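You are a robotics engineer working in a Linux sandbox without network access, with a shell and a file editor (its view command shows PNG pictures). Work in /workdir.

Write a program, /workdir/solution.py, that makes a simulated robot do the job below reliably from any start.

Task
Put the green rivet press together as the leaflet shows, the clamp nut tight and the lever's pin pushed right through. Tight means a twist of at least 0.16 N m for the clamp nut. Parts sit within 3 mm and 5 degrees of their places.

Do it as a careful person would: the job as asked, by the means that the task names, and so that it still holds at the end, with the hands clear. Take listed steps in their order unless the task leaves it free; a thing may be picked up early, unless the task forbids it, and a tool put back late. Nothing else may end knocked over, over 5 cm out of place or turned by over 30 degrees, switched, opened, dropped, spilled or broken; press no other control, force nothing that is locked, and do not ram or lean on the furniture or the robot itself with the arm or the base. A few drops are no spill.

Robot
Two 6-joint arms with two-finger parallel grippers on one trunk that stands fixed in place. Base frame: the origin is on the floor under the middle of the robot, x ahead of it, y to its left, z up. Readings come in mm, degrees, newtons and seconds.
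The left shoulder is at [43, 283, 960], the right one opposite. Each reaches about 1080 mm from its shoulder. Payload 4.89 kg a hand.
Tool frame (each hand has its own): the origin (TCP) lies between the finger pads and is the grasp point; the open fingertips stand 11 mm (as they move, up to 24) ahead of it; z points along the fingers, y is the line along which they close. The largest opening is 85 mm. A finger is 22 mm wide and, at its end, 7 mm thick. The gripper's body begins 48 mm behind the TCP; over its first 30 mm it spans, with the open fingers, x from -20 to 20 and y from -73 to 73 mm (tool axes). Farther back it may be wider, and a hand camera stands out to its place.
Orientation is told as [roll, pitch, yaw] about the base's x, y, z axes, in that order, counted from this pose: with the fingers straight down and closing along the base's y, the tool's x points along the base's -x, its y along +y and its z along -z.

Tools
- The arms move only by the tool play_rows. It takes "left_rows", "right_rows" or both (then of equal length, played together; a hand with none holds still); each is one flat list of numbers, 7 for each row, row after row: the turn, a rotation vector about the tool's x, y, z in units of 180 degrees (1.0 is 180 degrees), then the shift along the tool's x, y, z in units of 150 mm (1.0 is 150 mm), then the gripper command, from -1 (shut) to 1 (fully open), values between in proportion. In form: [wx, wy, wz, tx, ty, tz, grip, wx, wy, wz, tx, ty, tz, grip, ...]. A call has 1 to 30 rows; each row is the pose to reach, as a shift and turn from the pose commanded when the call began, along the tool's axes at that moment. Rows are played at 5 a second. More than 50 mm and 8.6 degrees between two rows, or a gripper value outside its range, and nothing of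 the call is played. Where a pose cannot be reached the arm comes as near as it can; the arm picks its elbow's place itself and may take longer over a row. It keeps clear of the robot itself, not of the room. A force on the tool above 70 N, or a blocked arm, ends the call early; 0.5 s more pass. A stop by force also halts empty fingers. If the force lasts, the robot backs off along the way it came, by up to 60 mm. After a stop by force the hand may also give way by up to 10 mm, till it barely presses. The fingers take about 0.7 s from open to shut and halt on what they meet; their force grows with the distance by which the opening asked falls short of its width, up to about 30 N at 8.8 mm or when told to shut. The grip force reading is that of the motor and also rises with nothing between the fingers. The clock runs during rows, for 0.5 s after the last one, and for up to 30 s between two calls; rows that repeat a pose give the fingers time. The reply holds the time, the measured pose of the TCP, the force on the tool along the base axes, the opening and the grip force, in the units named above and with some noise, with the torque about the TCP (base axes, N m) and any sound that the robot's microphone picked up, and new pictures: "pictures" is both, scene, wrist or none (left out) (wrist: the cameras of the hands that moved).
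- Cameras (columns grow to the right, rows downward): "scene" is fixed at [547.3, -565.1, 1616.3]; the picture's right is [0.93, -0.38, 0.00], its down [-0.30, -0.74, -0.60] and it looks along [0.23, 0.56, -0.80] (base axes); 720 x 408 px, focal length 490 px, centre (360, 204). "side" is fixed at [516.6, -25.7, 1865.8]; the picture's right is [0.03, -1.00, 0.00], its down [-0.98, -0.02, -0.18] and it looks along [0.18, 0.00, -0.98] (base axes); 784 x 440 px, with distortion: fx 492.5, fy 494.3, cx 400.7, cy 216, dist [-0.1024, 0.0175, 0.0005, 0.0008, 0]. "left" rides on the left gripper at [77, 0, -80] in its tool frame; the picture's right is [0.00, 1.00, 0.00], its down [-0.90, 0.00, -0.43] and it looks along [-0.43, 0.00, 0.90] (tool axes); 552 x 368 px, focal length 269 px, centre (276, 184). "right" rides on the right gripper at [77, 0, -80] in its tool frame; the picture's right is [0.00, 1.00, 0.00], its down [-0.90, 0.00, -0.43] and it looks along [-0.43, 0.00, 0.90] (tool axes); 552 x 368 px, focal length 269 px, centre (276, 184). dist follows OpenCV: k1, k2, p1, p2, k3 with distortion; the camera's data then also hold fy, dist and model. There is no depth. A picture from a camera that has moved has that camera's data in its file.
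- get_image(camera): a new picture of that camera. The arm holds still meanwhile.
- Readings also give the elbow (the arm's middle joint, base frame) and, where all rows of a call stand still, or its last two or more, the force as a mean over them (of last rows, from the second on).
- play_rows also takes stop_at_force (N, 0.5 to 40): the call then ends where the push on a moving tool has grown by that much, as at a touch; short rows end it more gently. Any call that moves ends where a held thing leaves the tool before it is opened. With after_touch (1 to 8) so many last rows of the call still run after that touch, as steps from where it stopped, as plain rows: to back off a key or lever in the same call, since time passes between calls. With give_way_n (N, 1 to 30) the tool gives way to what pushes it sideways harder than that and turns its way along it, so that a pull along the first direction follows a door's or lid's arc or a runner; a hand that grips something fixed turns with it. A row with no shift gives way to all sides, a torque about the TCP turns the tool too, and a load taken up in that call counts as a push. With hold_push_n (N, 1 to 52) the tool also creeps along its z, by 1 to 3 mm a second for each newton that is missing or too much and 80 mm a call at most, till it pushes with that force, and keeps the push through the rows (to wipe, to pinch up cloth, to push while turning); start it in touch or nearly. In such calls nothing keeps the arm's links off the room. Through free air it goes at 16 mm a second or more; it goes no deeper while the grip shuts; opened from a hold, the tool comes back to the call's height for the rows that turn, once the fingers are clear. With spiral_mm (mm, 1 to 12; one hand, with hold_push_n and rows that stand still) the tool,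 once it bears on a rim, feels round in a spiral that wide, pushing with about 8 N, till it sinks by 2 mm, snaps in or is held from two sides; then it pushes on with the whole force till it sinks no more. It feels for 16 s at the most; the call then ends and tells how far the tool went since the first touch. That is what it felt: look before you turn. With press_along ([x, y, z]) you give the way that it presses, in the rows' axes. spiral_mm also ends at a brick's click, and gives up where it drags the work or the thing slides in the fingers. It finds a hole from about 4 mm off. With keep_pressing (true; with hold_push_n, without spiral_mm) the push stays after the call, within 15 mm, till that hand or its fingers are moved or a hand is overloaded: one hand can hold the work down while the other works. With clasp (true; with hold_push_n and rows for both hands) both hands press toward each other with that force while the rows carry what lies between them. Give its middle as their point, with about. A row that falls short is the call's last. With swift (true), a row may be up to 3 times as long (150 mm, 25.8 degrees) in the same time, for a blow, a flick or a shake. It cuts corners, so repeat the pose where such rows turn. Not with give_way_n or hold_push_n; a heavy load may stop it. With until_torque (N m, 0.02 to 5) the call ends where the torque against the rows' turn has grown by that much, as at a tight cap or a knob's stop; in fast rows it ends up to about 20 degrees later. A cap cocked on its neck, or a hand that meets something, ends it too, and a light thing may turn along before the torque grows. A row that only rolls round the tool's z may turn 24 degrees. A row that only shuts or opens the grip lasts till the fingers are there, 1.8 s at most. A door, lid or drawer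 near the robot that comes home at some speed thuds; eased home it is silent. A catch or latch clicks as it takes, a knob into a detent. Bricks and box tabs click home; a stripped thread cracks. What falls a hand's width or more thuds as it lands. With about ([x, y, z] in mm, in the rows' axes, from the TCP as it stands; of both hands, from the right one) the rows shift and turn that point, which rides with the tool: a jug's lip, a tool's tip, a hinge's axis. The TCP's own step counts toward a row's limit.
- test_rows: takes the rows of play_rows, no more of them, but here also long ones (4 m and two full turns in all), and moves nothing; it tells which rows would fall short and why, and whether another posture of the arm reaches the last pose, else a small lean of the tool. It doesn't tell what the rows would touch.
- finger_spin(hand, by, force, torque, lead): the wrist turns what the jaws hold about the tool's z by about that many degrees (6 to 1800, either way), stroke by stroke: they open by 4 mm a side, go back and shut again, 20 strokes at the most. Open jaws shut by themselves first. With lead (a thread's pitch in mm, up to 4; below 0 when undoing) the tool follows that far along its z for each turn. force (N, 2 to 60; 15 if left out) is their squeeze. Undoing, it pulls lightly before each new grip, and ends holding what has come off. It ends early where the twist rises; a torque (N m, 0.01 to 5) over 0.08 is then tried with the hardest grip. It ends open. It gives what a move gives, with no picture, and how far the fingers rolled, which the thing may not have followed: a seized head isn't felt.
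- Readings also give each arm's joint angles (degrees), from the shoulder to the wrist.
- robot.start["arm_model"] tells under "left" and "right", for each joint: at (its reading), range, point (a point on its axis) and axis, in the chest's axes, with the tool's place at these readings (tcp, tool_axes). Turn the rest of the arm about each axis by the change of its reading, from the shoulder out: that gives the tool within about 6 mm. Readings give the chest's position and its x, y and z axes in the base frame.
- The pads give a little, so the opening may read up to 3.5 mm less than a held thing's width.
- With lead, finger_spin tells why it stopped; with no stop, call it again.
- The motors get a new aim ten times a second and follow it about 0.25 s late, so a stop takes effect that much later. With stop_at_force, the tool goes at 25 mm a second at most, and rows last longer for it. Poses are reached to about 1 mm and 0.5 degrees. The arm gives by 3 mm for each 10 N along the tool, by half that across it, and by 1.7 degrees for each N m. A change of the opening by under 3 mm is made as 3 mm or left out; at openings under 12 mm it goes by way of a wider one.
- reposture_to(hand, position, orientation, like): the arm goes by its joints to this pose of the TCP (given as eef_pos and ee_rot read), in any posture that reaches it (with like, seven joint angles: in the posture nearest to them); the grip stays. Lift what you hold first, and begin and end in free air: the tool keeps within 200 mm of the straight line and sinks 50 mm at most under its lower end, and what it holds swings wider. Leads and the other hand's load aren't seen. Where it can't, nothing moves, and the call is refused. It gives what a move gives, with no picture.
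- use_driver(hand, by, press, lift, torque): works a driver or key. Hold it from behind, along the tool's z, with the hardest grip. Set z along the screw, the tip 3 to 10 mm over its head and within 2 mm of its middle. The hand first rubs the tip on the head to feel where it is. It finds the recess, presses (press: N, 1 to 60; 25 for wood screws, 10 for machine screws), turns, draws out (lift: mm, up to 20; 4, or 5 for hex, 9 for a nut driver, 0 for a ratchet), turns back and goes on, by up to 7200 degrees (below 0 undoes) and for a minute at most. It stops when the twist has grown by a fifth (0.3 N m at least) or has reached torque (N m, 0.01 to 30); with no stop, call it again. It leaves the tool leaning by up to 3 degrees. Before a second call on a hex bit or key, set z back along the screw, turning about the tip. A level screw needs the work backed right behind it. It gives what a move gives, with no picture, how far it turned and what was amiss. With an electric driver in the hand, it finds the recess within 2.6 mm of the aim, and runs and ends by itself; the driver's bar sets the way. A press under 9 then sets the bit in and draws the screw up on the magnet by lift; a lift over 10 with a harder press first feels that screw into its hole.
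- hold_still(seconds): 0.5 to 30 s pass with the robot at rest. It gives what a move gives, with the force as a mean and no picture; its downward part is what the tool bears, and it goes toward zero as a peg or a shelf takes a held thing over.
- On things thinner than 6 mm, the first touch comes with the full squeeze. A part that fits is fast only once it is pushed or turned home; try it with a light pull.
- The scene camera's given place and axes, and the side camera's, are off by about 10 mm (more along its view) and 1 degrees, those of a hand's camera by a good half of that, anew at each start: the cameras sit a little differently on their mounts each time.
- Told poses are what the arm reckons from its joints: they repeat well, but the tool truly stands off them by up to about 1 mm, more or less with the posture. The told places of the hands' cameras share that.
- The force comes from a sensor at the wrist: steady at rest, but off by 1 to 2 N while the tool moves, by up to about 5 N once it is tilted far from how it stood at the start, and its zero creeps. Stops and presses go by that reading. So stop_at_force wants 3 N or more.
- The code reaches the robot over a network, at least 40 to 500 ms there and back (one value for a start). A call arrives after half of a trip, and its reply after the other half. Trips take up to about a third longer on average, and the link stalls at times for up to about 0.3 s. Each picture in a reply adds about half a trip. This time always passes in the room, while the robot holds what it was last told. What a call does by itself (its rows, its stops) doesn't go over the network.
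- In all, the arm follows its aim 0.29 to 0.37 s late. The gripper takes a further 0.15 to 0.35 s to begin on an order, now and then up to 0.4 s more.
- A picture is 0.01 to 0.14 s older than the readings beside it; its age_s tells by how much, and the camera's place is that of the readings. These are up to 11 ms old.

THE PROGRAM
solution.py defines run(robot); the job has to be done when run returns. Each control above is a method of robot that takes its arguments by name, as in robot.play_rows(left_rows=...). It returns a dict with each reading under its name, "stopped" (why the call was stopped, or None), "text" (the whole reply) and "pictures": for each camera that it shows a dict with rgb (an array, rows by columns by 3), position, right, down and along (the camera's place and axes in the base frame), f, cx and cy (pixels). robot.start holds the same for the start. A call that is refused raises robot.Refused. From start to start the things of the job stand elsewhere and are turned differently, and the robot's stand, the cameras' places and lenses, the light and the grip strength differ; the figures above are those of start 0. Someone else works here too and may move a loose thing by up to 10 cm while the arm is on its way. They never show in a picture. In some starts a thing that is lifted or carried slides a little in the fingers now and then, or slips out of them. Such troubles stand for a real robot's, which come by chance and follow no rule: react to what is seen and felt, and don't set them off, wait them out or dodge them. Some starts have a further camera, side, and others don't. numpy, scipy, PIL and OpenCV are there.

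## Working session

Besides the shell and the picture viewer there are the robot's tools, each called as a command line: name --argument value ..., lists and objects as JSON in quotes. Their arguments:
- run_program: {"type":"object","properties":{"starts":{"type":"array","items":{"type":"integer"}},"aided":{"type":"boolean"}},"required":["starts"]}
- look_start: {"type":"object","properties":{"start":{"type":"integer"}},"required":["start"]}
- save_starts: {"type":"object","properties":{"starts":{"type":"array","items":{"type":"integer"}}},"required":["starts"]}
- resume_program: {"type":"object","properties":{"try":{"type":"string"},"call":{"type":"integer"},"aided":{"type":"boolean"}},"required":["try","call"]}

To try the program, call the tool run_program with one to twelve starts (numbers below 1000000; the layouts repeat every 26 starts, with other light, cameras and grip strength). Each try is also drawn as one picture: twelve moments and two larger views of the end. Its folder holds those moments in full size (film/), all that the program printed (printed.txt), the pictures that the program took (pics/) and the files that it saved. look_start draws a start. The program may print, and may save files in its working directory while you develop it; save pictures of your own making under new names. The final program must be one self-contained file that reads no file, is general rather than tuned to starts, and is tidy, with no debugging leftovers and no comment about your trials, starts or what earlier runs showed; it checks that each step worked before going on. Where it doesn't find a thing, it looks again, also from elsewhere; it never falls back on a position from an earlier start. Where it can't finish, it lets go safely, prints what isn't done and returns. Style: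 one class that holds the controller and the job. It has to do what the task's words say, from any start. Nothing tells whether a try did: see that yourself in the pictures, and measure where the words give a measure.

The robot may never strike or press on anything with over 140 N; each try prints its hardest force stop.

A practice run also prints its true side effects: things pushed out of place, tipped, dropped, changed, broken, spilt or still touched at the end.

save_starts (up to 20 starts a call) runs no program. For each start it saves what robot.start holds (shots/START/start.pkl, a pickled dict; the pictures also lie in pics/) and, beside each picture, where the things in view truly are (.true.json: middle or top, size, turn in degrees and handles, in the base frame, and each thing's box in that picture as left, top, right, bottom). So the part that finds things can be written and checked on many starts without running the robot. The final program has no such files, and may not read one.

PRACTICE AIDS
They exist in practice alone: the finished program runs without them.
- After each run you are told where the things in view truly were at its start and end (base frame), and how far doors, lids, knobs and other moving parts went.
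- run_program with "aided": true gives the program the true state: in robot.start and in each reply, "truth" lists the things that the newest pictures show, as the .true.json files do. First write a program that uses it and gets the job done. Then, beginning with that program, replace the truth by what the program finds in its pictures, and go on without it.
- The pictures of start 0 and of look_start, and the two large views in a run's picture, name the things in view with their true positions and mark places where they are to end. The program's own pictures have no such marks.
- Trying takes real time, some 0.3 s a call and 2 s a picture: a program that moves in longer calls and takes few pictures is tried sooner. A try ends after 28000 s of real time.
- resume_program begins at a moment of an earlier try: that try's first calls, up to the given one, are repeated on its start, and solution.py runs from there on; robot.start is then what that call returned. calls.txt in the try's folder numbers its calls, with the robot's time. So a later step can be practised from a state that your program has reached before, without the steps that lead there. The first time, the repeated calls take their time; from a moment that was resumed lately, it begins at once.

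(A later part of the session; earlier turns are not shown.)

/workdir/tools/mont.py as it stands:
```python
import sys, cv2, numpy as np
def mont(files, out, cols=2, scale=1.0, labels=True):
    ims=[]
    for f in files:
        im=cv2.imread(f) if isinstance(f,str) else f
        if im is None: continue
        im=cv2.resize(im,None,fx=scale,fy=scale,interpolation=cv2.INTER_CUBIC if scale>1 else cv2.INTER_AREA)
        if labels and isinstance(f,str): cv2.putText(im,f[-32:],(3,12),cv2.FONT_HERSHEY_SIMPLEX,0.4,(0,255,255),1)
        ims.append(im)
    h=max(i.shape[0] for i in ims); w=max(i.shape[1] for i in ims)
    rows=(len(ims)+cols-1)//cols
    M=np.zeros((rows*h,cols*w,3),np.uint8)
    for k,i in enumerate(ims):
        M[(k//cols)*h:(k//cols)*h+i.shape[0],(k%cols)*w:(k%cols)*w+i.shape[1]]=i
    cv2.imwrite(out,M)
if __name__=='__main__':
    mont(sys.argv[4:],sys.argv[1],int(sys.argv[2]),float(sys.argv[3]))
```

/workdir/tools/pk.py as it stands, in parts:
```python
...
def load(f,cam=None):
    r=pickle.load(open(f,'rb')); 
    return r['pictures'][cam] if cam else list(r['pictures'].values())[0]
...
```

run_program --starts '[2,3,4,7,8,9,10,11]' --aided true

```text
start 2: the program ran to its end; ended at 117 s after 78 calls; force stops 0; side effects: none; picture: runs/020_start2/film.png
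truly, at the start (base frame, mm): brass rivet die middle [880.0, -170.0, 793.0], turned -90.0 degrees; die guard middle [853.0, 369.0, 749.0], turned -112.0 degrees; column collar middle [672.0, 126.0, 770.0], turned -178.0 degrees; press head middle [714.0, 240.0, 786.0], turned -15.0 degrees; return spring middle [894.0, 134.0, 755.0], turned 82.0 degrees; press ram middle [947.0, -301.0, 787.0], turned 50.0 degrees; press lever middle [776.0, -88.0, 751.0], turned -177.0 degrees; pivot pin middle [865.0, -322.0, 748.0], turned -84.0 degrees; clamp nut middle [951.0, 277.0, 748.0], turned -48.0 degrees
truly, at the end (base frame, mm): brass rivet die middle [880.0, -170.0, 793.0], turned -90.0 degrees; die guard middle [853.0, 369.0, 749.0], turned -112.0 degrees; column collar middle [672.0, 126.0, 770.0], turned -178.0 degrees; press head middle [714.0, 240.0, 786.0], turned -15.0 degrees; return spring middle [894.0, 134.0, 755.0], turned 82.0 degrees; press ram middle [947.0, -301.0, 787.0], turned 50.0 degrees; press lever middle [776.0, -88.0, 751.0], turned -177.0 degrees; pivot pin middle [865.0, -322.0, 748.0], turned -84.0 degrees; clamp nut middle [951.0, 277.0, 748.0], turned -48.0 degrees

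start 3: the program ran to its end; ended at 125 s after 77 calls; force stops 0; side effects: none; picture: runs/020_start3/film.png
truly, at the start (base frame, mm): brass rivet die middle [880.0, -70.0, 793.0], turned -90.0 degrees; die guard middle [632.0, 390.0, 749.0], turned 24.0 degrees; column collar middle [918.0, 234.0, 770.0], turned -154.0 degrees; press head middle [843.0, 488.0, 786.0], turned 100.0 degrees; return spring middle [706.0, 30.0, 755.0], turned 87.0 degrees; press ram middle [715.0, 246.0, 787.0], turned -3.0 degrees; press lever middle [771.0, -125.0, 751.0], turned -79.0 degrees; pivot pin middle [864.0, -193.0, 748.0], turned -98.0 degrees; clamp nut middle [845.0, 299.0, 748.0], turned -113.0 degrees
truly, at the end (base frame, mm): brass rivet die middle [880.0, -70.0, 793.0], turned -90.0 degrees; die guard middle [632.0, 390.0, 749.0], turned 24.0 degrees; column collar middle [918.0, 234.0, 770.0], turned -154.0 degrees; press head middle [843.0, 488.0, 786.0], turned 100.0 degrees; return spring middle [706.0, 30.0, 755.0], turned 87.0 degrees; press ram middle [715.0, 246.0, 787.0], turned -3.0 degrees; press lever middle [771.0, -125.0, 751.0], turned -79.0 degrees; pivot pin middle [864.0, -193.0, 748.0], turned -98.0 degrees; clamp nut middle [845.0, 299.0, 748.0], turned -113.0 degrees

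start 4: the program ran to its end; ended at 125 s after 78 calls; force stops 0; side effects: none; picture: runs/020_start4/film.png
truly, at the start (base frame, mm): brass rivet die middle [930.0, -220.0, 793.0], turned -90.0 degrees; die guard middle [902.0, 314.0, 749.0], turned 12.0 degrees; column collar middle [672.0, 103.0, 770.0], turned -103.0 degrees; press head middle [805.0, 397.0, 786.0], turned 172.0 degrees; return spring middle [718.0, 22.0, 755.0], turned 168.0 degrees; press ram middle [922.0, -128.0, 787.0], turned 100.0 degrees; press lever middle [816.0, -200.0, 753.0], turned -112.0 degrees; pivot pin middle [789.0, -380.0, 748.0], turned -63.0 degrees; clamp nut middle [1007.0, 191.0, 748.0], turned -28.0 degrees
truly, at the end (base frame, mm): brass rivet die middle [930.0, -220.0, 793.0], turned -90.0 degrees; die guard middle [902.0, 314.0, 749.0], turned 12.0 degrees; column collar middle [672.0, 103.0, 770.0], turned -103.0 degrees; press head middle [805.0, 397.0, 786.0], turned 172.0 degrees; return spring middle [718.0, 22.0, 755.0], turned 168.0 degrees; press ram middle [922.0, -128.0, 787.0], turned 100.0 degrees; press lever middle [816.0, -200.0, 753.0], turned -112.0 degrees; pivot pin middle [789.0, -380.0, 748.0], turned -63.0 degrees; clamp nut middle [1007.0, 191.0, 748.0], turned -28.0 degrees

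start 7: the program ran to its end; ended at 121 s after 78 calls; force stops 0; side effects: none; picture: runs/020_start7/film.png
truly, at the start (base frame, mm): brass rivet die middle [880.0, -170.0, 793.0], turned -90.0 degrees; die guard middle [905.0, 435.0, 749.0], turned -14.0 degrees; column collar middle [834.0, 220.0, 770.0], turned 82.0 degrees; press head middle [762.0, 415.0, 786.0], turned 108.0 degrees; return spring middle [1039.0, -196.0, 755.0], turned 91.0 degrees; press ram middle [637.0, -262.0, 787.0], turned 72.0 degrees; press lever middle [725.0, -63.0, 751.0], turned -31.0 degrees; pivot pin middle [958.0, -321.0, 748.0], turned -85.0 degrees; clamp nut middle [856.0, 294.0, 748.0], turned 70.0 degrees
truly, at the end (base frame, mm): brass rivet die middle [880.0, -170.0, 793.0], turned -90.0 degrees; die guard middle [905.0, 435.0, 749.0], turned -14.0 degrees; column collar middle [834.0, 220.0, 770.0], turned 82.0 degrees; press head middle [762.0, 415.0, 786.0], turned 108.0 degrees; return spring middle [1039.0, -196.0, 755.0], turned 91.0 degrees; press ram middle [637.0, -262.0, 787.0], turned 72.0 degrees; press lever middle [725.0, -63.0, 751.0], turned -31.0 degrees; pivot pin middle [958.0, -321.0, 748.0], turned -85.0 degrees; clamp nut middle [856.0, 294.0, 748.0], turned 70.0 degrees

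start 8: the program ran to its end; ended at 122 s after 79 calls; force stops 0; side effects: none; picture: runs/020_start8/film.png
truly, at the start (base frame, mm): brass rivet die middle [880.0, -70.0, 793.0], turned -90.0 degrees; die guard middle [756.0, 591.0, 749.0], turned 3.0 degrees; column collar middle [944.0, -17.0, 770.0], turned 163.0 degrees; press head middle [778.0, 465.0, 786.0], turned -163.0 degrees; return spring middle [931.0, 231.0, 755.0], turned -142.0 degrees; press ram middle [827.0, -1.0, 787.0], turned 177.0 degrees; press lever middle [651.0, 22.0, 751.0], turned 61.0 degrees; pivot pin middle [745.0, -248.0, 748.0], turned -93.0 degrees; clamp nut middle [894.0, 337.0, 748.0], turned 17.0 degrees
truly, at the end (base frame, mm): brass rivet die middle [880.0, -70.0, 793.0], turned -90.0 degrees; die guard middle [756.0, 591.0, 749.0], turned 3.0 degrees; column collar middle [944.0, -17.0, 770.0], turned 163.0 degrees; press head middle [778.0, 465.0, 786.0], turned -163.0 degrees; return spring middle [931.0, 231.0, 755.0], turned -142.0 degrees; press ram middle [827.0, -1.0, 787.0], turned 177.0 degrees; press lever middle [651.0, 22.0, 751.0], turned 61.0 degrees; pivot pin middle [745.0, -248.0, 748.0], turned -93.0 degrees; clamp nut middle [894.0, 337.0, 748.0], turned 17.0 degrees

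start 9: the program ran to its end; ended at 133 s after 79 calls; force stops 0; side effects: none; picture: runs/020_start9/film.png
truly, at the start (base frame, mm): brass rivet die middle [880.0, -220.0, 793.0], turned -90.0 degrees; die guard middle [861.0, 223.0, 749.0], turned 65.0 degrees; column collar middle [884.0, 119.0, 770.0], turned -85.0 degrees; press head middle [729.0, 259.0, 786.0], turned 98.0 degrees; return spring middle [665.0, -339.0, 755.0], turned -75.0 degrees; press ram middle [748.0, -421.0, 787.0], turned -63.0 degrees; press lever middle [753.0, -267.0, 751.0], turned 100.0 degrees; pivot pin middle [951.0, -257.0, 748.0], turned -82.0 degrees; clamp nut middle [999.0, 98.0, 748.0], turned 172.0 degrees
truly, at the end (base frame, mm): brass rivet die middle [880.0, -220.0, 793.0], turned -90.0 degrees; die guard middle [861.0, 223.0, 749.0], turned 65.0 degrees; column collar middle [884.0, 119.0, 770.0], turned -85.0 degrees; press head middle [729.0, 259.0, 786.0], turned 98.0 degrees; return spring middle [665.0, -339.0, 755.0], turned -75.0 degrees; press ram middle [748.0, -421.0, 787.0], turned -63.0 degrees; press lever middle [753.0, -267.0, 751.0], turned 100.0 degrees; pivot pin middle [951.0, -257.0, 748.0], turned -82.0 degrees; clamp nut middle [999.0, 98.0, 748.0], turned 172.0 degrees

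start 10: the program ran to its end; ended at 150 s after 78 calls; force stops 0; side effects: none; picture: runs/020_start10/film.png
truly, at the start (base frame, mm): brass rivet die middle [880.0, -120.0, 793.0], turned -90.0 degrees; die guard middle [640.0, 152.0, 749.0], turned -108.0 degrees; column collar middle [900.0, 141.0, 770.0], turned -126.0 degrees; press head middle [723.0, 365.0, 786.0], turned 22.0 degrees; return spring middle [939.0, 259.0, 755.0], turned -127.0 degrees; press ram middle [924.0, -1.0, 787.0], turned -108.0 degrees; press lever middle [725.0, -187.0, 751.0], turned -100.0 degrees; pivot pin middle [893.0, -256.0, 748.0], turned -123.0 degrees; clamp nut middle [886.0, 378.0, 748.0], turned 154.0 degrees
truly, at the end (base frame, mm): brass rivet die middle [880.0, -120.0, 793.0], turned -90.0 degrees; die guard middle [640.0, 152.0, 749.0], turned -108.0 degrees; column collar middle [900.0, 141.0, 770.0], turned -126.0 degrees; press head middle [723.0, 365.0, 786.0], turned 22.0 degrees; return spring middle [939.0, 259.0, 755.0], turned -127.0 degrees; press ram middle [924.0, -1.0, 787.0], turned -108.0 degrees; press lever middle [725.0, -187.0, 751.0], turned -100.0 degrees; pivot pin middle [893.0, -256.0, 748.0], turned -123.0 degrees; clamp nut middle [886.0, 378.0, 748.0], turned 154.0 degrees

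start 11: the program ran to its end; ended at 132 s after 78 calls; force stops 0; side effects: none; picture: runs/020_start11/film.png
truly, at the start (base frame, mm): brass rivet die middle [880.0, -170.0, 793.0], turned -90.0 degrees; die guard middle [660.0, 248.0, 749.0], turned -60.0 degrees; column collar middle [682.0, 160.0, 770.0], turned 116.0 degrees; press head middle [944.0, 191.0, 786.0], turned 146.0 degrees; return spring middle [996.0, -35.0, 755.0], turned -146.0 degrees; press ram middle [889.0, -49.0, 787.0], turned -125.0 degrees; press lever middle [706.0, -104.0, 751.0], turned -33.0 degrees; pivot pin middle [778.0, -359.0, 748.0], turned -95.0 degrees; clamp nut middle [810.0, 297.0, 748.0], turned -108.0 degrees
truly, at the end (base frame, mm): brass rivet die middle [880.0, -170.0, 793.0], turned -90.0 degrees; die guard middle [660.0, 248.0, 749.0], turned -60.0 degrees; column collar middle [682.0, 160.0, 770.0], turned 116.0 degrees; press head middle [944.0, 191.0, 786.0], turned 146.0 degrees; return spring middle [996.0, -35.0, 755.0], turned -146.0 degrees; press ram middle [889.0, -49.0, 787.0], turned -125.0 degrees; press lever middle [706.0, -104.0, 751.0], turned -33.0 degrees; pivot pin middle [778.0, -359.0, 748.0], turned -95.0 degrees; clamp nut middle [810.0, 297.0, 748.0], turned -108.0 degrees
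```

```bash
cd /workdir; cat runs/019_*/printed.txt; ls -la runs/019_start1; python3 - <<'E'
import pickle,cv2,sys,numpy as np
sys.path.insert(0,'tools')
from mont import mont
D=pickle.load(open('runs/019_start1/survey.pkl','rb'))
ims=[np.ascontiguousarray(cv2.imdecode(v['pic']['rgb'],1)[::-1,::-1,::-1]) for v in D['views']]
print([(v['tag'],v['h'][0]) for v in D['views']])
mont(ims,'tmp/m.png',5,0.7)
E
```

```text
total 7032
drwxr-xr-x  4 agent agent    4096 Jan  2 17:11 .
drwxr-xr-x 30 agent agent    4096 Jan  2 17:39 ..
-rw-r--r--  1 agent agent    1574 Jan  1  1970 calls.txt
drwxr-xr-x  2 agent agent    4096 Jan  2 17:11 film
-rw-r--r--  1 agent agent 1458770 Jan  1  1970 film.png
drwxr-xr-x  2 agent agent    4096 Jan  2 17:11 pics
-rw-r--r--  1 agent agent       0 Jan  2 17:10 printed.txt
-rw-r--r--  1 agent agent    8177 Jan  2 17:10 solution.py
-rw-r--r--  1 agent agent 5709626 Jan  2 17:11 survey.pkl
[('over', 'l'), ('over', 'r'), ('over', 'r'), ('over', 'l'), ('cal', 'l'), ('cal', 'l'), ('cal', 'l'), ('cal', 'l'), ('cal', 'l'), ('guard', 'l'), ('collar', 'l'), ('head', 'l'), ('spring', 'l'), ('nut', 'l'), ('cal', 'r'), ('cal', 'r'), ('cal', 'r'), ('cal', 'r'), ('cal', 'r'), ('die', 'r'), ('ram', 'r'), ('lever', 'r'), ('pin', 'r')]
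```

View /workdir/tmp/m.png

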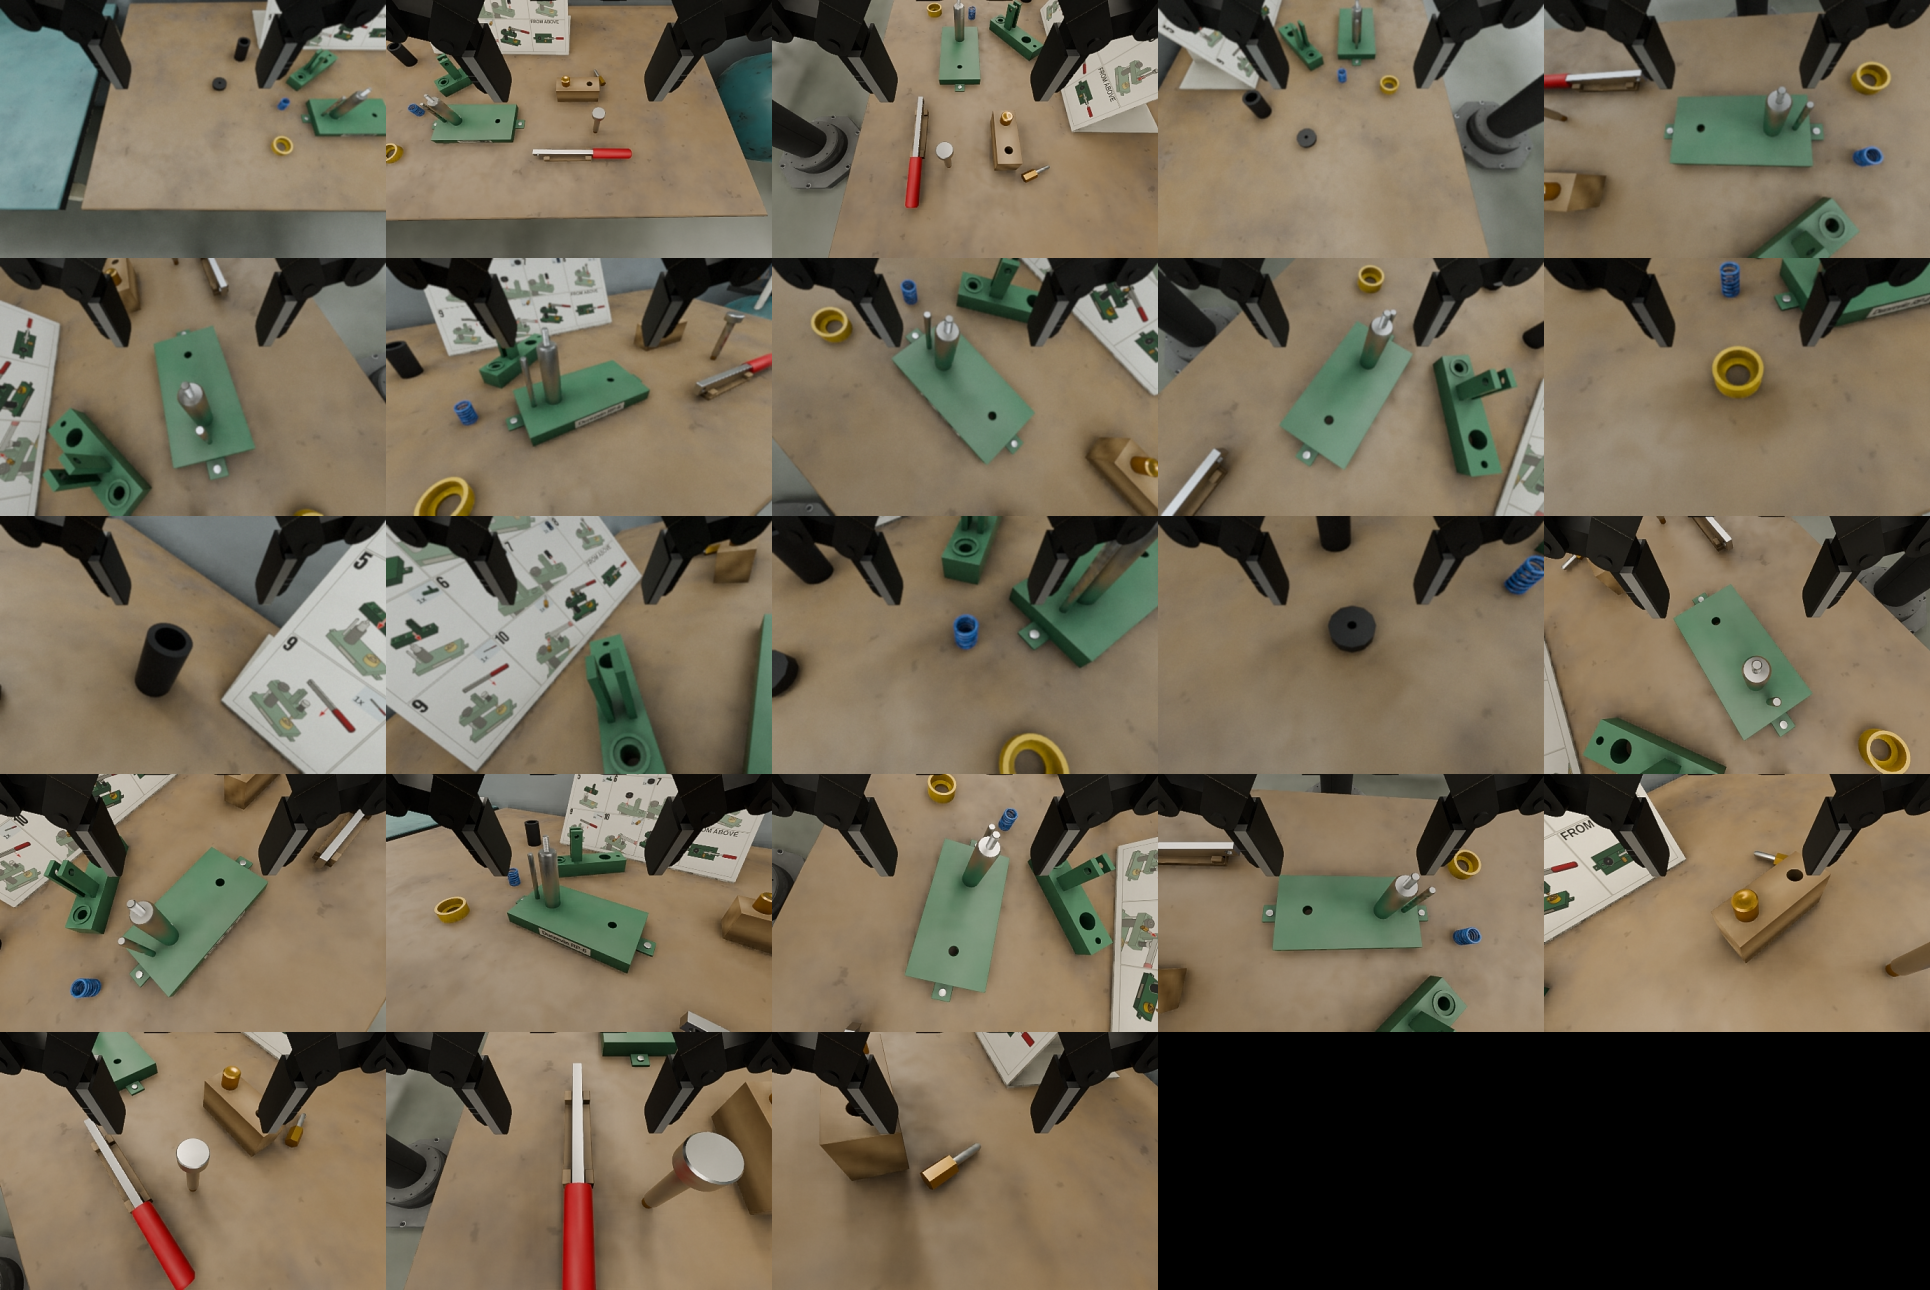

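run_program --starts '[12,13,14,15,16,17,18,19]' --aided true

```text
start 12: the program ran to its end; ended at 125 s after 77 calls; force stops 0; side effects: none; picture: runs/021_start12/film.png
truly, at the start (base frame, mm): brass rivet die middle [880.0, -70.0, 793.0], turned -90.0 degrees; die guard middle [800.0, 299.0, 749.0], turned -75.0 degrees; column collar middle [628.0, 168.0, 770.0], turned 6.0 degrees; press head middle [747.0, 462.0, 786.0], turned 109.0 degrees; return spring middle [965.0, -8.0, 755.0], turned 142.0 degrees; press ram middle [721.0, 156.0, 787.0], turned -113.0 degrees; press lever middle [702.0, -4.0, 751.0], turned 155.0 degrees; pivot pin middle [986.0, -175.0, 748.0], turned -71.0 degrees; clamp nut middle [949.0, 285.0, 748.0], turned -25.0 degrees
truly, at the end (base frame, mm): brass rivet die middle [880.0, -70.0, 793.0], turned -90.0 degrees; die guard middle [800.0, 299.0, 749.0], turned -75.0 degrees; column collar middle [628.0, 168.0, 770.0], turned 6.0 degrees; press head middle [747.0, 462.0, 786.0], turned 109.0 degrees; return spring middle [965.0, -8.0, 755.0], turned 142.0 degrees; press ram middle [721.0, 156.0, 787.0], turned -113.0 degrees; press lever middle [702.0, -4.0, 751.0], turned 155.0 degrees; pivot pin middle [986.0, -175.0, 748.0], turned -71.0 degrees; clamp nut middle [949.0, 285.0, 748.0], turned -25.0 degrees

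start 13: the program ran to its end; ended at 128 s after 78 calls; force stops 0; side effects: none; picture: runs/021_start13/film.png
truly, at the start (base frame, mm): brass rivet die middle [880.0, -270.0, 793.0], turned -90.0 degrees; die guard middle [704.0, 135.0, 749.0], turned -82.0 degrees; column collar middle [912.0, -104.0, 770.0], turned -145.0 degrees; press head middle [688.0, 292.0, 786.0], turned -74.0 degrees; return spring middle [775.0, -345.0, 755.0], turned -174.0 degrees; press ram middle [945.0, -321.0, 787.0], turned -127.0 degrees; press lever middle [736.0, -166.0, 751.0], turned 158.0 degrees; pivot pin middle [917.0, -422.0, 748.0], turned -74.0 degrees; clamp nut middle [959.0, 278.0, 748.0], turned 60.0 degrees
truly, at the end (base frame, mm): brass rivet die middle [880.0, -270.0, 793.0], turned -90.0 degrees; die guard middle [704.0, 135.0, 749.0], turned -82.0 degrees; column collar middle [912.0, -104.0, 770.0], turned -145.0 degrees; press head middle [688.0, 292.0, 786.0], turned -74.0 degrees; return spring middle [775.0, -345.0, 755.0], turned -174.0 degrees; press ram middle [945.0, -321.0, 787.0], turned -127.0 degrees; press lever middle [736.0, -166.0, 751.0], turned 158.0 degrees; pivot pin middle [917.0, -422.0, 748.0], turned -74.0 degrees; clamp nut middle [959.0, 278.0, 748.0], turned 60.0 degrees

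start 14: the program ran to its end; ended at 136 s after 78 calls; force stops 0; side effects: none; picture: runs/021_start14/film.png
truly, at the start (base frame, mm): brass rivet die middle [880.0, -270.0, 793.0], turned -90.0 degrees; die guard middle [682.0, 94.0, 749.0], turned 141.0 degrees; column collar middle [809.0, 301.0, 770.0], turned 97.0 degrees; press head middle [662.0, 181.0, 786.0], turned 7.0 degrees; return spring middle [911.0, -142.0, 755.0], turned 51.0 degrees; press ram middle [679.0, -91.0, 787.0], turned 123.0 degrees; press lever middle [705.0, -310.0, 758.0], turned -90.0 degrees; pivot pin middle [958.0, -326.0, 748.0], turned -88.0 degrees; clamp nut middle [970.0, 54.0, 748.0], turned -162.0 degrees
truly, at the end (base frame, mm): brass rivet die middle [880.0, -270.0, 793.0], turned -90.0 degrees; die guard middle [682.0, 94.0, 749.0], turned 141.0 degrees; column collar middle [809.0, 301.0, 770.0], turned 97.0 degrees; press head middle [662.0, 181.0, 786.0], turned 7.0 degrees; return spring middle [911.0, -142.0, 755.0], turned 51.0 degrees; press ram middle [679.0, -91.0, 787.0], turned 123.0 degrees; press lever middle [705.0, -310.0, 758.0], turned -90.0 degrees; pivot pin middle [958.0, -326.0, 748.0], turned -88.0 degrees; clamp nut middle [970.0, 54.0, 748.0], turned -162.0 degrees

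start 15: the program ran to its end; ended at 135 s after 77 calls; force stops 0; side effects: none; picture: runs/021_start15/film.png
truly, at the start (base frame, mm): brass rivet die middle [880.0, -170.0, 793.0], turned -90.0 degrees; die guard middle [899.0, 342.0, 749.0], turned -82.0 degrees; column collar middle [924.0, 162.0, 770.0], turned 162.0 degrees; press head middle [709.0, 305.0, 786.0], turned 46.0 degrees; return spring middle [772.0, -288.0, 755.0], turned 69.0 degrees; press ram middle [932.0, -82.0, 787.0], turned 170.0 degrees; press lever middle [705.0, -210.0, 758.0], turned -90.0 degrees; pivot pin middle [779.0, -209.0, 748.0], turned -110.0 degrees; clamp nut middle [924.0, 249.0, 748.0], turned -171.0 degrees
truly, at the end (base frame, mm): brass rivet die middle [880.0, -170.0, 793.0], turned -90.0 degrees; die guard middle [899.0, 342.0, 749.0], turned -82.0 degrees; column collar middle [924.0, 162.0, 770.0], turned 162.0 degrees; press head middle [709.0, 305.0, 786.0], turned 46.0 degrees; return spring middle [772.0, -288.0, 755.0], turned 69.0 degrees; press ram middle [932.0, -82.0, 787.0], turned 170.0 degrees; press lever middle [705.0, -210.0, 758.0], turned -90.0 degrees; pivot pin middle [779.0, -209.0, 748.0], turned -110.0 degrees; clamp nut middle [924.0, 249.0, 748.0], turned -171.0 degrees

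start 16: the program ran to its end; ended at 119 s after 77 calls; force stops 0; side effects: none; picture: runs/021_start16/film.png
truly, at the start (base frame, mm): brass rivet die middle [880.0, -170.0, 793.0], turned -90.0 degrees; die guard middle [940.0, 253.0, 749.0], turned 136.0 degrees; column collar middle [748.0, 419.0, 770.0], turned 38.0 degrees; press head middle [703.0, 260.0, 786.0], turned -168.0 degrees; return spring middle [622.0, 60.0, 755.0], turned 2.0 degrees; press ram middle [684.0, -103.0, 787.0], turned 72.0 degrees; press lever middle [657.0, -288.0, 751.0], turned 110.0 degrees; pivot pin middle [826.0, -295.0, 748.0], turned -66.0 degrees; clamp nut middle [911.0, 132.0, 748.0], turned -118.0 degrees
truly, at the end (base frame, mm): brass rivet die middle [880.0, -170.0, 793.0], turned -90.0 degrees; die guard middle [940.0, 253.0, 749.0], turned 136.0 degrees; column collar middle [748.0, 419.0, 770.0], turned 38.0 degrees; press head middle [703.0, 260.0, 786.0], turned -168.0 degrees; return spring middle [622.0, 60.0, 755.0], turned 2.0 degrees; press ram middle [684.0, -103.0, 787.0], turned 72.0 degrees; press lever middle [657.0, -288.0, 751.0], turned 110.0 degrees; pivot pin middle [826.0, -295.0, 748.0], turned -66.0 degrees; clamp nut middle [911.0, 132.0, 748.0], turned -118.0 degrees

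start 17: the program ran to its end; ended at 157 s after 78 calls; force stops 0; side effects: none; picture: runs/021_start17/film.png
truly, at the start (base frame, mm): brass rivet die middle [880.0, -220.0, 793.0], turned -90.0 degrees; die guard middle [985.0, 295.0, 749.0], turned 48.0 degrees; column collar middle [662.0, -3.0, 770.0], turned 63.0 degrees; press head middle [794.0, 367.0, 786.0], turned -150.0 degrees; return spring middle [607.0, -154.0, 755.0], turned 78.0 degrees; press ram middle [725.0, 20.0, 787.0], turned 126.0 degrees; press lever middle [705.0, -260.0, 758.0], turned -90.0 degrees; pivot pin middle [790.0, -261.0, 748.0], turned -72.0 degrees; clamp nut middle [829.0, 191.0, 748.0], turned 57.0 degrees
truly, at the end (base frame, mm): brass rivet die middle [880.0, -220.0, 793.0], turned -90.0 degrees; die guard middle [985.0, 295.0, 749.0], turned 48.0 degrees; column collar middle [662.0, -3.0, 770.0], turned 63.0 degrees; press head middle [794.0, 367.0, 786.0], turned -150.0 degrees; return spring middle [607.0, -154.0, 755.0], turned 78.0 degrees; press ram middle [725.0, 20.0, 787.0], turned 126.0 degrees; press lever middle [705.0, -260.0, 758.0], turned -90.0 degrees; pivot pin middle [790.0, -261.0, 748.0], turned -72.0 degrees; clamp nut middle [829.0, 191.0, 748.0], turned 57.0 degrees

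start 18: the program ran to its end; ended at 125 s after 77 calls; force stops 0; side effects: none; picture: runs/021_start18/film.png
truly, at the start (base frame, mm): brass rivet die middle [880.0, -270.0, 793.0], turned -90.0 degrees; die guard middle [899.0, 104.0, 749.0], turned -8.0 degrees; column collar middle [709.0, -12.0, 770.0], turned 167.0 degrees; press head middle [689.0, 125.0, 786.0], turned 64.0 degrees; return spring middle [979.0, -320.0, 755.0], turned -73.0 degrees; press ram middle [904.0, -123.0, 787.0], turned -6.0 degrees; press lever middle [635.0, -249.0, 751.0], turned -108.0 degrees; pivot pin middle [764.0, -443.0, 748.0], turned -118.0 degrees; clamp nut middle [956.0, 287.0, 748.0], turned -91.0 degrees
truly, at the end (base frame, mm): brass rivet die middle [880.0, -270.0, 793.0], turned -90.0 degrees; die guard middle [899.0, 104.0, 749.0], turned -8.0 degrees; column collar middle [709.0, -12.0, 770.0], turned 167.0 degrees; press head middle [689.0, 125.0, 786.0], turned 64.0 degrees; return spring middle [979.0, -320.0, 755.0], turned -73.0 degrees; press ram middle [904.0, -123.0, 787.0], turned -6.0 degrees; press lever middle [635.0, -249.0, 751.0], turned -108.0 degrees; pivot pin middle [764.0, -443.0, 748.0], turned -118.0 degrees; clamp nut middle [956.0, 287.0, 748.0], turned -91.0 degrees

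start 19: the program ran to its end; ended at 131 s after 77 calls; force stops 0; side effects: none; picture: runs/021_start19/film.png
truly, at the start (base frame, mm): brass rivet die middle [930.0, -120.0, 793.0], turned -90.0 degrees; die guard middle [976.0, 493.0, 749.0], turned -165.0 degrees; column collar middle [868.0, -53.0, 770.0], turned 56.0 degrees; press head middle [979.0, 165.0, 786.0], turned 76.0 degrees; return spring middle [764.0, -12.0, 755.0], turned 92.0 degrees; press ram middle [691.0, 22.0, 787.0], turned -56.0 degrees; press lever middle [755.0, -160.0, 758.0], turned -90.0 degrees; pivot pin middle [938.0, -286.0, 748.0], turned -100.0 degrees; clamp nut middle [733.0, 268.0, 748.0], turned 153.0 degrees
truly, at the end (base frame, mm): brass rivet die middle [930.0, -120.0, 793.0], turned -90.0 degrees; die guard middle [976.0, 493.0, 749.0], turned -165.0 degrees; column collar middle [868.0, -53.0, 770.0], turned 56.0 degrees; press head middle [979.0, 165.0, 786.0], turned 76.0 degrees; return spring middle [764.0, -12.0, 755.0], turned 92.0 degrees; press ram middle [691.0, 22.0, 787.0], turned -56.0 degrees; press lever middle [755.0, -160.0, 758.0], turned -90.0 degrees; pivot pin middle [938.0, -286.0, 748.0], turned -100.0 degrees; clamp nut middle [733.0, 268.0, 748.0], turned 153.0 degrees
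```

```bash
cd /workdir; mkdir -p data; for d in runs/019_start* runs/020_start* runs/021_start*; do s=${d##*start}; mv $d/survey.pkl data/s$s.pkl; cat $d/printed.txt; rm -rf $d/pics $d/film; done; python3 - <<'E'
import pickle,cv2,sys,numpy as np
for s in range(20):
    D=pickle.load(open(f'data/s{s}.pkl','rb'))
    L=[t for v in D['views'] for t in v['truth'] if t['name']=='leaflet']
    print(s,D['col'][:2],len(D['views']),{k:L[0][k] for k in('centre','size','yaw','tilt','foot_top_z')} if L else None)
print(set(t['name'] for v in D['views'] for t in v['truth']))
E
```

```text
0 [790. 100.] 23 {'centre': [1064.0, -89.0, 873.0], 'size': [420.0, 193.0, 265.0], 'yaw': -92.0, 'tilt': 0, 'foot_top_z': [740.0, 1005.0]}
1 [840.  50.] 23 {'centre': [1183.0, -15.0, 873.0], 'size': [420.0, 193.0, 265.0], 'yaw': -91.0, 'tilt': 0, 'foot_top_z': [740.0, 1005.0]}
2 [790. 100.] 23 {'centre': [1125.0, -77.0, 873.0], 'size': [420.0, 193.0, 265.0], 'yaw': -104.0, 'tilt': 0, 'foot_top_z': [740.0, 1005.0]}
3 [790. 200.] 23 {'centre': [1082.0, 139.0, 873.0], 'size': [420.0, 193.0, 265.0], 'yaw': -98.0, 'tilt': 0, 'foot_top_z': [740.0, 1005.0]}
4 [840.  50.] 23 {'centre': [1076.0, -113.0, 873.0], 'size': [420.0, 193.0, 265.0], 'yaw': -91.0, 'tilt': 0, 'foot_top_z': [740.0, 1005.0]}
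5 [790.   0.] 23 {'centre': [1123.0, -4.0, 873.0], 'size': [420.0, 193.0, 265.0], 'yaw': -90.0, 'tilt': 0, 'foot_top_z': [740.0, 1005.0]}
6 [790.  50.] 23 {'centre': [1130.0, -13.0, 873.0], 'size': [420.0, 193.0, 265.0], 'yaw': -90.0, 'tilt': 0, 'foot_top_z': [740.0, 1005.0]}
7 [790. 100.] 23 {'centre': [1123.0, 152.0, 873.0], 'size': [420.0, 193.0, 265.0], 'yaw': -87.0, 'tilt': 0, 'foot_top_z': [740.0, 1005.0]}
8 [790. 200.] 23 {'centre': [1130.0, 63.0, 873.0], 'size': [420.0, 193.0, 265.0], 'yaw': -87.0, 'tilt': 0, 'foot_top_z': [740.0, 1005.0]}
9 [790.  50.] 23 {'centre': [1166.0, 119.0, 873.0], 'size': [420.0, 193.0, 265.0], 'yaw': -93.0, 'tilt': 0, 'foot_top_z': [740.0, 1005.0]}
10 [790. 150.] 23 {'centre': [1147.0, 189.0, 873.0], 'size': [420.0, 193.0, 265.0], 'yaw': -85.0, 'tilt': 0, 'foot_top_z': [740.0, 1005.0]}
11 [790. 100.] 23 {'centre': [1151.0, 94.0, 873.0], 'size': [420.0, 193.0, 265.0], 'yaw': -85.0, 'tilt': 0, 'foot_top_z': [740.0, 1005.0]}
12 [790. 200.] 23 {'centre': [1165.0, 201.0, 873.0], 'size': [420.0, 193.0, 265.0], 'yaw': -93.0, 'tilt': 0, 'foot_top_z': [740.0, 1005.0]}
13 [790.   0.] 23 {'centre': [1134.0, -24.0, 873.0], 'size': [420.0, 193.0, 265.0], 'yaw': -83.0, 'tilt': 0, 'foot_top_z': [740.0, 1005.0]}
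14 [790.   0.] 23 {'centre': [1143.0, -40.0, 873.0], 'size': [420.0, 193.0, 265.0], 'yaw': -90.0, 'tilt': 0, 'foot_top_z': [740.0, 1005.0]}
15 [790. 100.] 23 {'centre': [1133.0, 127.0, 873.0], 'size': [420.0, 193.0, 265.0], 'yaw': -80.0, 'tilt': 0, 'foot_top_z': [740.0, 1005.0]}
16 [790. 100.] 23 {'centre': [1153.0, 15.0, 873.0], 'size': [420.0, 193.0, 265.0], 'yaw': -85.0, 'tilt': 0, 'foot_top_z': [740.0, 1005.0]}
17 [790.  50.] 23 {'centre': [1072.0, 17.0, 873.0], 'size': [420.0, 193.0, 265.0], 'yaw': -110.0, 'tilt': 0, 'foot_top_z': [740.0, 1005.0]}
18 [790.   0.] 23 {'centre': [1121.0, 1.0, 873.0], 'size': [420.0, 193.0, 265.0], 'yaw': -89.0, 'tilt': 0, 'foot_top_z': [740.0, 1005.0]}
19 [840. 150.] 23 {'centre': [1157.0, 220.0, 873.0], 'size': [420.0, 193.0, 265.0], 'yaw': -94.0, 'tilt': 0, 'foot_top_z': [740.0, 1005.0]}
{'pivot pin', 'press lever', 'return spring', 'brass rivet die', 'leaflet', 'die guard', 'clamp nut', 'press head', 'column collar', 'press ram'}
```

```bash
cd /workdir && mkdir -p src
cat > src/1_shapes.py <<'E'
"""Puts the green rivet press together with a two-armed robot.

Lengths are in mm, angles in degrees, forces in N. A pose is a 4x4 matrix.
The things are found by fitting their known shapes to the hand cameras' pictures.
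"""
from functools import lru_cache
from types import SimpleNamespace

import cv2
import numpy as np
from scipy.spatial import ConvexHull, cKDTree
from scipy.spatial.transform import Rotation


# ---------------------------------------------------------------- poses

def shift(*offset):
    pose = np.eye(4)
    pose[:3, 3] = np.ravel(offset)
    return pose


def spin(vector):
    """The rotation about a vector by its length in degrees."""
    pose = np.eye(4)
    pose[:3, :3] = cv2.Rodrigues(np.radians(np.array(vector, float)))[0]
    return pose


def turn(axis, angle):
    return spin(np.eye(3)['xyz'.index(axis)] * angle)


def spin_of(pose):
    return np.degrees(Rotation.from_matrix(pose[:3, :3]).as_rotvec())


def about(point, rotation):
    return shift(point) @ rotation @ shift(-np.asarray(point, float))


def apply(pose, points):
    return np.asarray(points, float) @ pose[:3, :3].T + pose[:3, 3]


def invert(pose):
    return np.linalg.inv(pose)


def length(vectors):
    return np.linalg.norm(vectors, axis=-1)


def unit(vectors):
    return vectors / (length(vectors)[..., None] + 1e-12)


def bearing(vector):
    return np.degrees(np.arctan2(vector[1], vector[0]))


def wrap(angle):
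    return (angle + 180) % 360 - 180


def swing(start, end):
    """The rotation vector of the shortest turn from one direction to another."""
    axis = np.cross(start, end)
    return unit(axis) * np.degrees(np.arctan2(length(axis), np.dot(start, end)))


# ---------------------------------------------------------------- shapes

def polygon(radius, sides):
    angles = 2 * np.pi * np.arange(sides) / sides
    return radius * np.column_stack([np.cos(angles), np.sin(angles)])


def prism(colour, outline, low, high, edges='lsh', at=np.eye(4), radius=None, bore=None):
    """A convex solid, drawn out along z. Of its edges the low, side or high ones show in a picture."""
    outline = np.array(outline, float)
    outline = outline[ConvexHull(outline).vertices]
    normals = unit(np.roll(outline, -1, 0) - outline)[:, ::-1] * [1, -1]
    walls = np.column_stack([normals, np.zeros(len(normals)), -(normals * outline).sum(1)])
    planes = np.vstack([walls, [0, 0, -1, low], [0, 0, 1, -high]])
    corners = [np.column_stack([outline, np.full(len(outline), z)]) for z in (low, high)]
    return SimpleNamespace(colour=colour, planes=planes @ invert(at), normals=normals, edges=edges, at=at,
                           corners=[apply(at, c) for c in corners], outline=outline, low=low, high=high,
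                           radius=radius, bore=bore)


def box(colour, xs, ys, zs, **more):
    return prism(colour, [(x, y) for x in xs for y in ys], *zs, **more)


def rod(colour, radius, low, high, **more):
    return prism(colour, polygon(radius, 16), low, high, radius=radius, **more)


def stroke(start, end, step):
    """Points along a line, each with the line's direction."""
    count = max(2, int(length(end - start) / step))
    share = (np.arange(count)[:, None] + 1) / (count + 1)
    return np.hstack([start + share * (end - start), np.tile(unit(end - start), (count, 1))])


def circle(at, radius, step):
    around = np.pad(polygon(1, max(12, int(2 * np.pi * radius / step))), ((0, 0), (0, 1)))
    return np.hstack([apply(at, radius * around), np.cross([0, 0, 1], around) @ at[:3, :3].T])


def surface(solid, step):
    """Points spread over a solid's faces, each with the face's normal."""
    def spread(low, high):
        return np.linspace(low, high, 2 * int(np.ceil((high - low) / step)) + 1)[1::2]

    found = []
    for start, end, normal in zip(solid.outline, np.roll(solid.outline, -1, 0), solid.normals):
        found += [(*(start + unit(end - start) * far), z, *normal, 0)
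                  for far in spread(0, length(end - start)) for z in spread(solid.low, solid.high)]
    for x in spread(solid.outline[:, 0].min(), solid.outline[:, 0].max()):
        for y in spread(solid.outline[:, 1].min(), solid.outline[:, 1].max()):
            if (((x, y) - solid.outline) * solid.normals).sum(1).max() < 0 and np.hypot(x, y) >= (solid.bore or 0):
                found += [(x, y, solid.low, 0, 0, -1), (x, y, solid.high, 0, 0, 1)]
    found = np.array(found)
    return np.hstack([apply(solid.at, found[:, :3]), found[:, 3:] @ solid.at[:3, :3].T])


def shape(solids, holes=(), step=2.0):
    """Gathers solids into a shape, with points on its edges and on its surface."""
    edges = [circle(at, radius, step) for at, radius in holes]
    for solid in solids:
        for side, z, corners in zip('lh', (solid.low, solid.high), solid.corners):
            if side in solid.edges and solid.radius:
                edges.append(circle(solid.at @ shift(0, 0, z), solid.radius, step))
            elif side in solid.edges:
                edges += [stroke(a, b, step) for a, b in zip(corners, np.roll(corners, 1, 0))]
            if side in solid.edges and solid.bore:
                edges.append(circle(solid.at @ shift(0, 0, z), solid.bore, step))
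        if 's' in solid.edges and not solid.radius:
            edges += [stroke(a, b, step) for a, b in zip(*solid.corners)]
    skins = [surface(solid, 1.5 * step) for solid in solids]
    skin = np.vstack(skins)
    colours = np.concatenate([np.full(len(points), COLOURS.index(solid.colour))
                              for solid, points in zip(solids, skins)])
    outside = distance(solids, skin[:, :3] + 0.5 * skin[:, 3:]) > 0
    corners = np.vstack([c for solid in solids for c in solid.corners])
    middle = (corners.min(0) + corners.max(0)) / 2
    return SimpleNamespace(solids=solids, edges=edges, skin=skin[outside], colours=colours[outside], step=step,
                           corners=corners, middle=middle, span=length(corners - middle).max(),
                           cloud=np.vstack([skin[outside, :3], corners] + [e[::2, :3] for e in edges]))


def distance(solids, points):
    """How far each point lies outside the solids, never too much; below zero inside."""
    return np.min([(solid.planes[:, :3] @ points.T + solid.planes[:, 3:]).max(0) for solid in solids], axis=0)


def screened(solids, points, eye, grow):
    """Tells of each point whether one of the solids stands between it and the eye."""
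    hidden = np.zeros(len(points), bool)
    for solid in solids:
        near = solid.planes[:, :3] @ points.T + solid.planes[:, 3:] - grow
        far = solid.planes[:, :3] @ eye[:, None] + solid.planes[:, 3:] - grow
        crossing = near / (near - far + 1e-12)
        enters = np.where(near > far, crossing, 0).max(0)
        leaves = np.where(near > far, 1, crossing).min(0)
        hidden |= np.maximum(enters, 0) < np.minimum(leaves, 1)
    return hidden


def outline_of(form, eye):
    """Points and directions on a shape's edges and round sides as seen from the eye, and their edges' numbers."""
    edges = list(form.edges)
    for solid in form.solids:
        if solid.radius and 's' in solid.edges:
            local = apply(invert(solid.at), eye)
            opening = np.arccos(min(1, solid.radius / (length(local[:2]) + 1e-9)))
            for angle in np.arctan2(local[1], local[0]) + np.array([opening, -opening]):
                x, y = solid.radius * np.cos(angle), solid.radius * np.sin(angle)
                edges.append(stroke(*apply(solid.at, [(x, y, solid.low), (x, y, solid.high)]), form.step))
    numbers = np.repeat(np.arange(len(edges)), [len(edge) for edge in edges])
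    edges = np.vstack(edges)
    return edges[:, :3], edges[:, 3:], numbers


COLOURS = ('wood', 'green', 'yellow', 'brass', 'blue', 'red', 'black', 'steel', 'paper')
ALONG_X = turn('y', 90)
ALONG_Y = turn('x', -90)
FORK = 12.75

SHAPES = {
    'base': shape(
        [box('green', (-50, 140), (-50, 50), (-20, 0)),
         rod('steel', 12.5, 0, 87, edges='s'), rod('steel', 10.5, 87, 89, edges=''),
         rod('steel', 4, 89, 109, edges='h'), rod('steel', 4, 0, 78, edges='s', at=shift(-30, 0, 0))],
        [(shift(100, 0, 0), 6.25)], step=3),
    'block': shape(
        [box('wood', (-25, 75), (-22, 22), (-50, 0))], [(shift(50, 0, 0), 8)], step=3),
    'cradle': shape(
        [box('wood', (-55, 55), (-14, 14), (0, 8))]
        + [box('wood', (x - 7, x + 7), ys, (8, 16)) for x in (-48, 48) for ys in ((-14, -6.4), (6.4, 14))]),
    'leaflet': shape(
        [box('paper', (0, 297), (-210, 210), (-2, 0), edges='h', at=turn('y', -63))], step=10),
    'die': shape(
        [rod('brass', 6, 0, 14, edges='ls'), rod('brass', 11, 14, 34)], step=1.5),
    'guard': shape(
        [rod('yellow', 22, 0, 5, edges='l', bore=11.6), rod('yellow', 22, 0, 18, edges='sh', bore=18.4)]),
    'collar': shape(
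        [rod('black', 19, 0, 60, bore=12.9)]),
    'head': shape(
        [box('green', (-42, 120), (-21, 21), (0, 30)),
         box('green', (52, 74), (-FORK, -5.75), (30, 92.5), edges='sh'),
         box('green', (52, 74), (5.75, FORK), (30, 92.5), edges='sh')],
        [(shift(0, 0, 30), 12.9), (shift(-30, 0, 30), 4.6), (shift(100, 0, 32), 12)]
        + [(shift(63, y, 82) @ ALONG_Y, 4.5) for y in (-FORK, FORK)], step=2.5),
    'nut': shape(
        [rod('black', 16, 0, 3, edges='l'), rod('black', 20.7, 3, 16, bore=4.2)]),
    'spring': shape(
        [rod('blue', 11, 0, 30)], step=1.5),
    'ram': shape(
        [rod('brass', 5, 0, 8, edges='ls'), rod('steel', 7, 8, 82, edges='s'), rod('steel', 14, 82, 94)]),
    'lever': shape(
        [box('steel', (-10, 125), (-5, 5), (-9, 9)), rod('red', 11.7, 125, 215, at=ALONG_X)],
        [(shift(0, y, 0) @ ALONG_Y, 4.4) for y in (-5, 5)], step=2.5),
    'pin': shape(
        [prism('brass', polygon(9.24, 6), -26, 0), rod('steel', 4, 0, 28, edges='s'),
         rod('steel', 2.8, 28, 32, edges='h')], step=1.2),
}


def fingertip(gap):
    """How far the fingertips stand ahead of the grasp point."""
    return np.sqrt(57 ** 2 - (gap / 2 - 5.2) ** 2) - 32.1


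@lru_cache(maxsize=None)
def hand_solids(gap):
    """The hand in its tool frame: two pads first, then fingers, links, body and camera."""
    inner, tip = gap / 2, fingertip(gap)
    outlines = [
        (11, [(inner, tip), (inner + 7.5, tip), (inner + 7.5, tip - 38), (inner, tip - 38)]),
        (11, [(inner + 7, tip - 2), (inner + 14, tip - 5), (inner + 16, tip - 38), (inner + 7, tip - 38)]),
        (15, [(inner + 2, tip - 38), (inner + 33, tip - 38), (max(70, inner + 33), -62), (50, -92), (12, -92)]),
        (20, [(inner + 2, tip - 40), (inner + 14, tip - 40), (inner + 14, tip - 52), (30, -80), (8, -80), (8, -52)])]
    sideways = ALONG_X @ turn('z', 90)
    fingers = [prism('black', np.array(outline) * (side, 1), -width, width, at=sideways)
               for width, outline in outlines for side in (1, -1)]
    return fingers + [box('black', (-20, 20), (-42, 42), (-80, -48)),
                      prism('black', polygon(45, 12), -200, -78),
                      box('black', (30, 100), (-22, 22), (-118, -74))]
E
python3 -c "
exec(open('src/1_shapes.py').read())
for k,s in SHAPES.items(): print(k,len(s.skin),sum(map(len,s.edges)),len(s.cloud),s.middle,round(s.span))
print(hand_solids(20)[0].corners)
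"
```

```text
base 3681 433 4038 [45.   0.  44.5] 125
block 1252 268 1396 [ 25.   0. -25.] 60
cradle 1214 516 1530 [0. 0. 8.] 57
leaflet 1216 142 1296 [ 68.30859574   0.         131.86047834] 257
die 680 117 803 [ 0.  0. 17.] 20
guard 628 231 809 [0. 0. 9.] 24
collar 1096 198 1228 [ 0.  0. 30.] 36
head 2496 706 2877 [39.    0.   46.25] 96
nut 605 206 774 [0. 0. 8.] 22
spring 608 92 686 [ 0.  0. 15.] 19
ram 744 101 892 [ 0.  0. 47.] 49
lever 1418 342 1632 [1.02500000e+02 0.00000000e+00 9.76996262e-15] 113
pin 997 224 1194 [0.0000000e+00 8.8817842e-16 3.0000000e+00] 30
[array([[-11.        ,  17.5       ,  24.69753516],
       [-11.        ,  10.        ,  24.69753516],
       [-11.        ,  10.        , -13.30246484],
       [-11.        ,  17.5       , -13.30246484]]), array([[ 11.        ,  17.5       ,  24.69753516],
       [ 11.        ,  10.        ,  24.69753516],
       [ 11.        ,  10.        , -13.30246484],
       [ 11.        ,  17.5       , -13.30246484]])]
```

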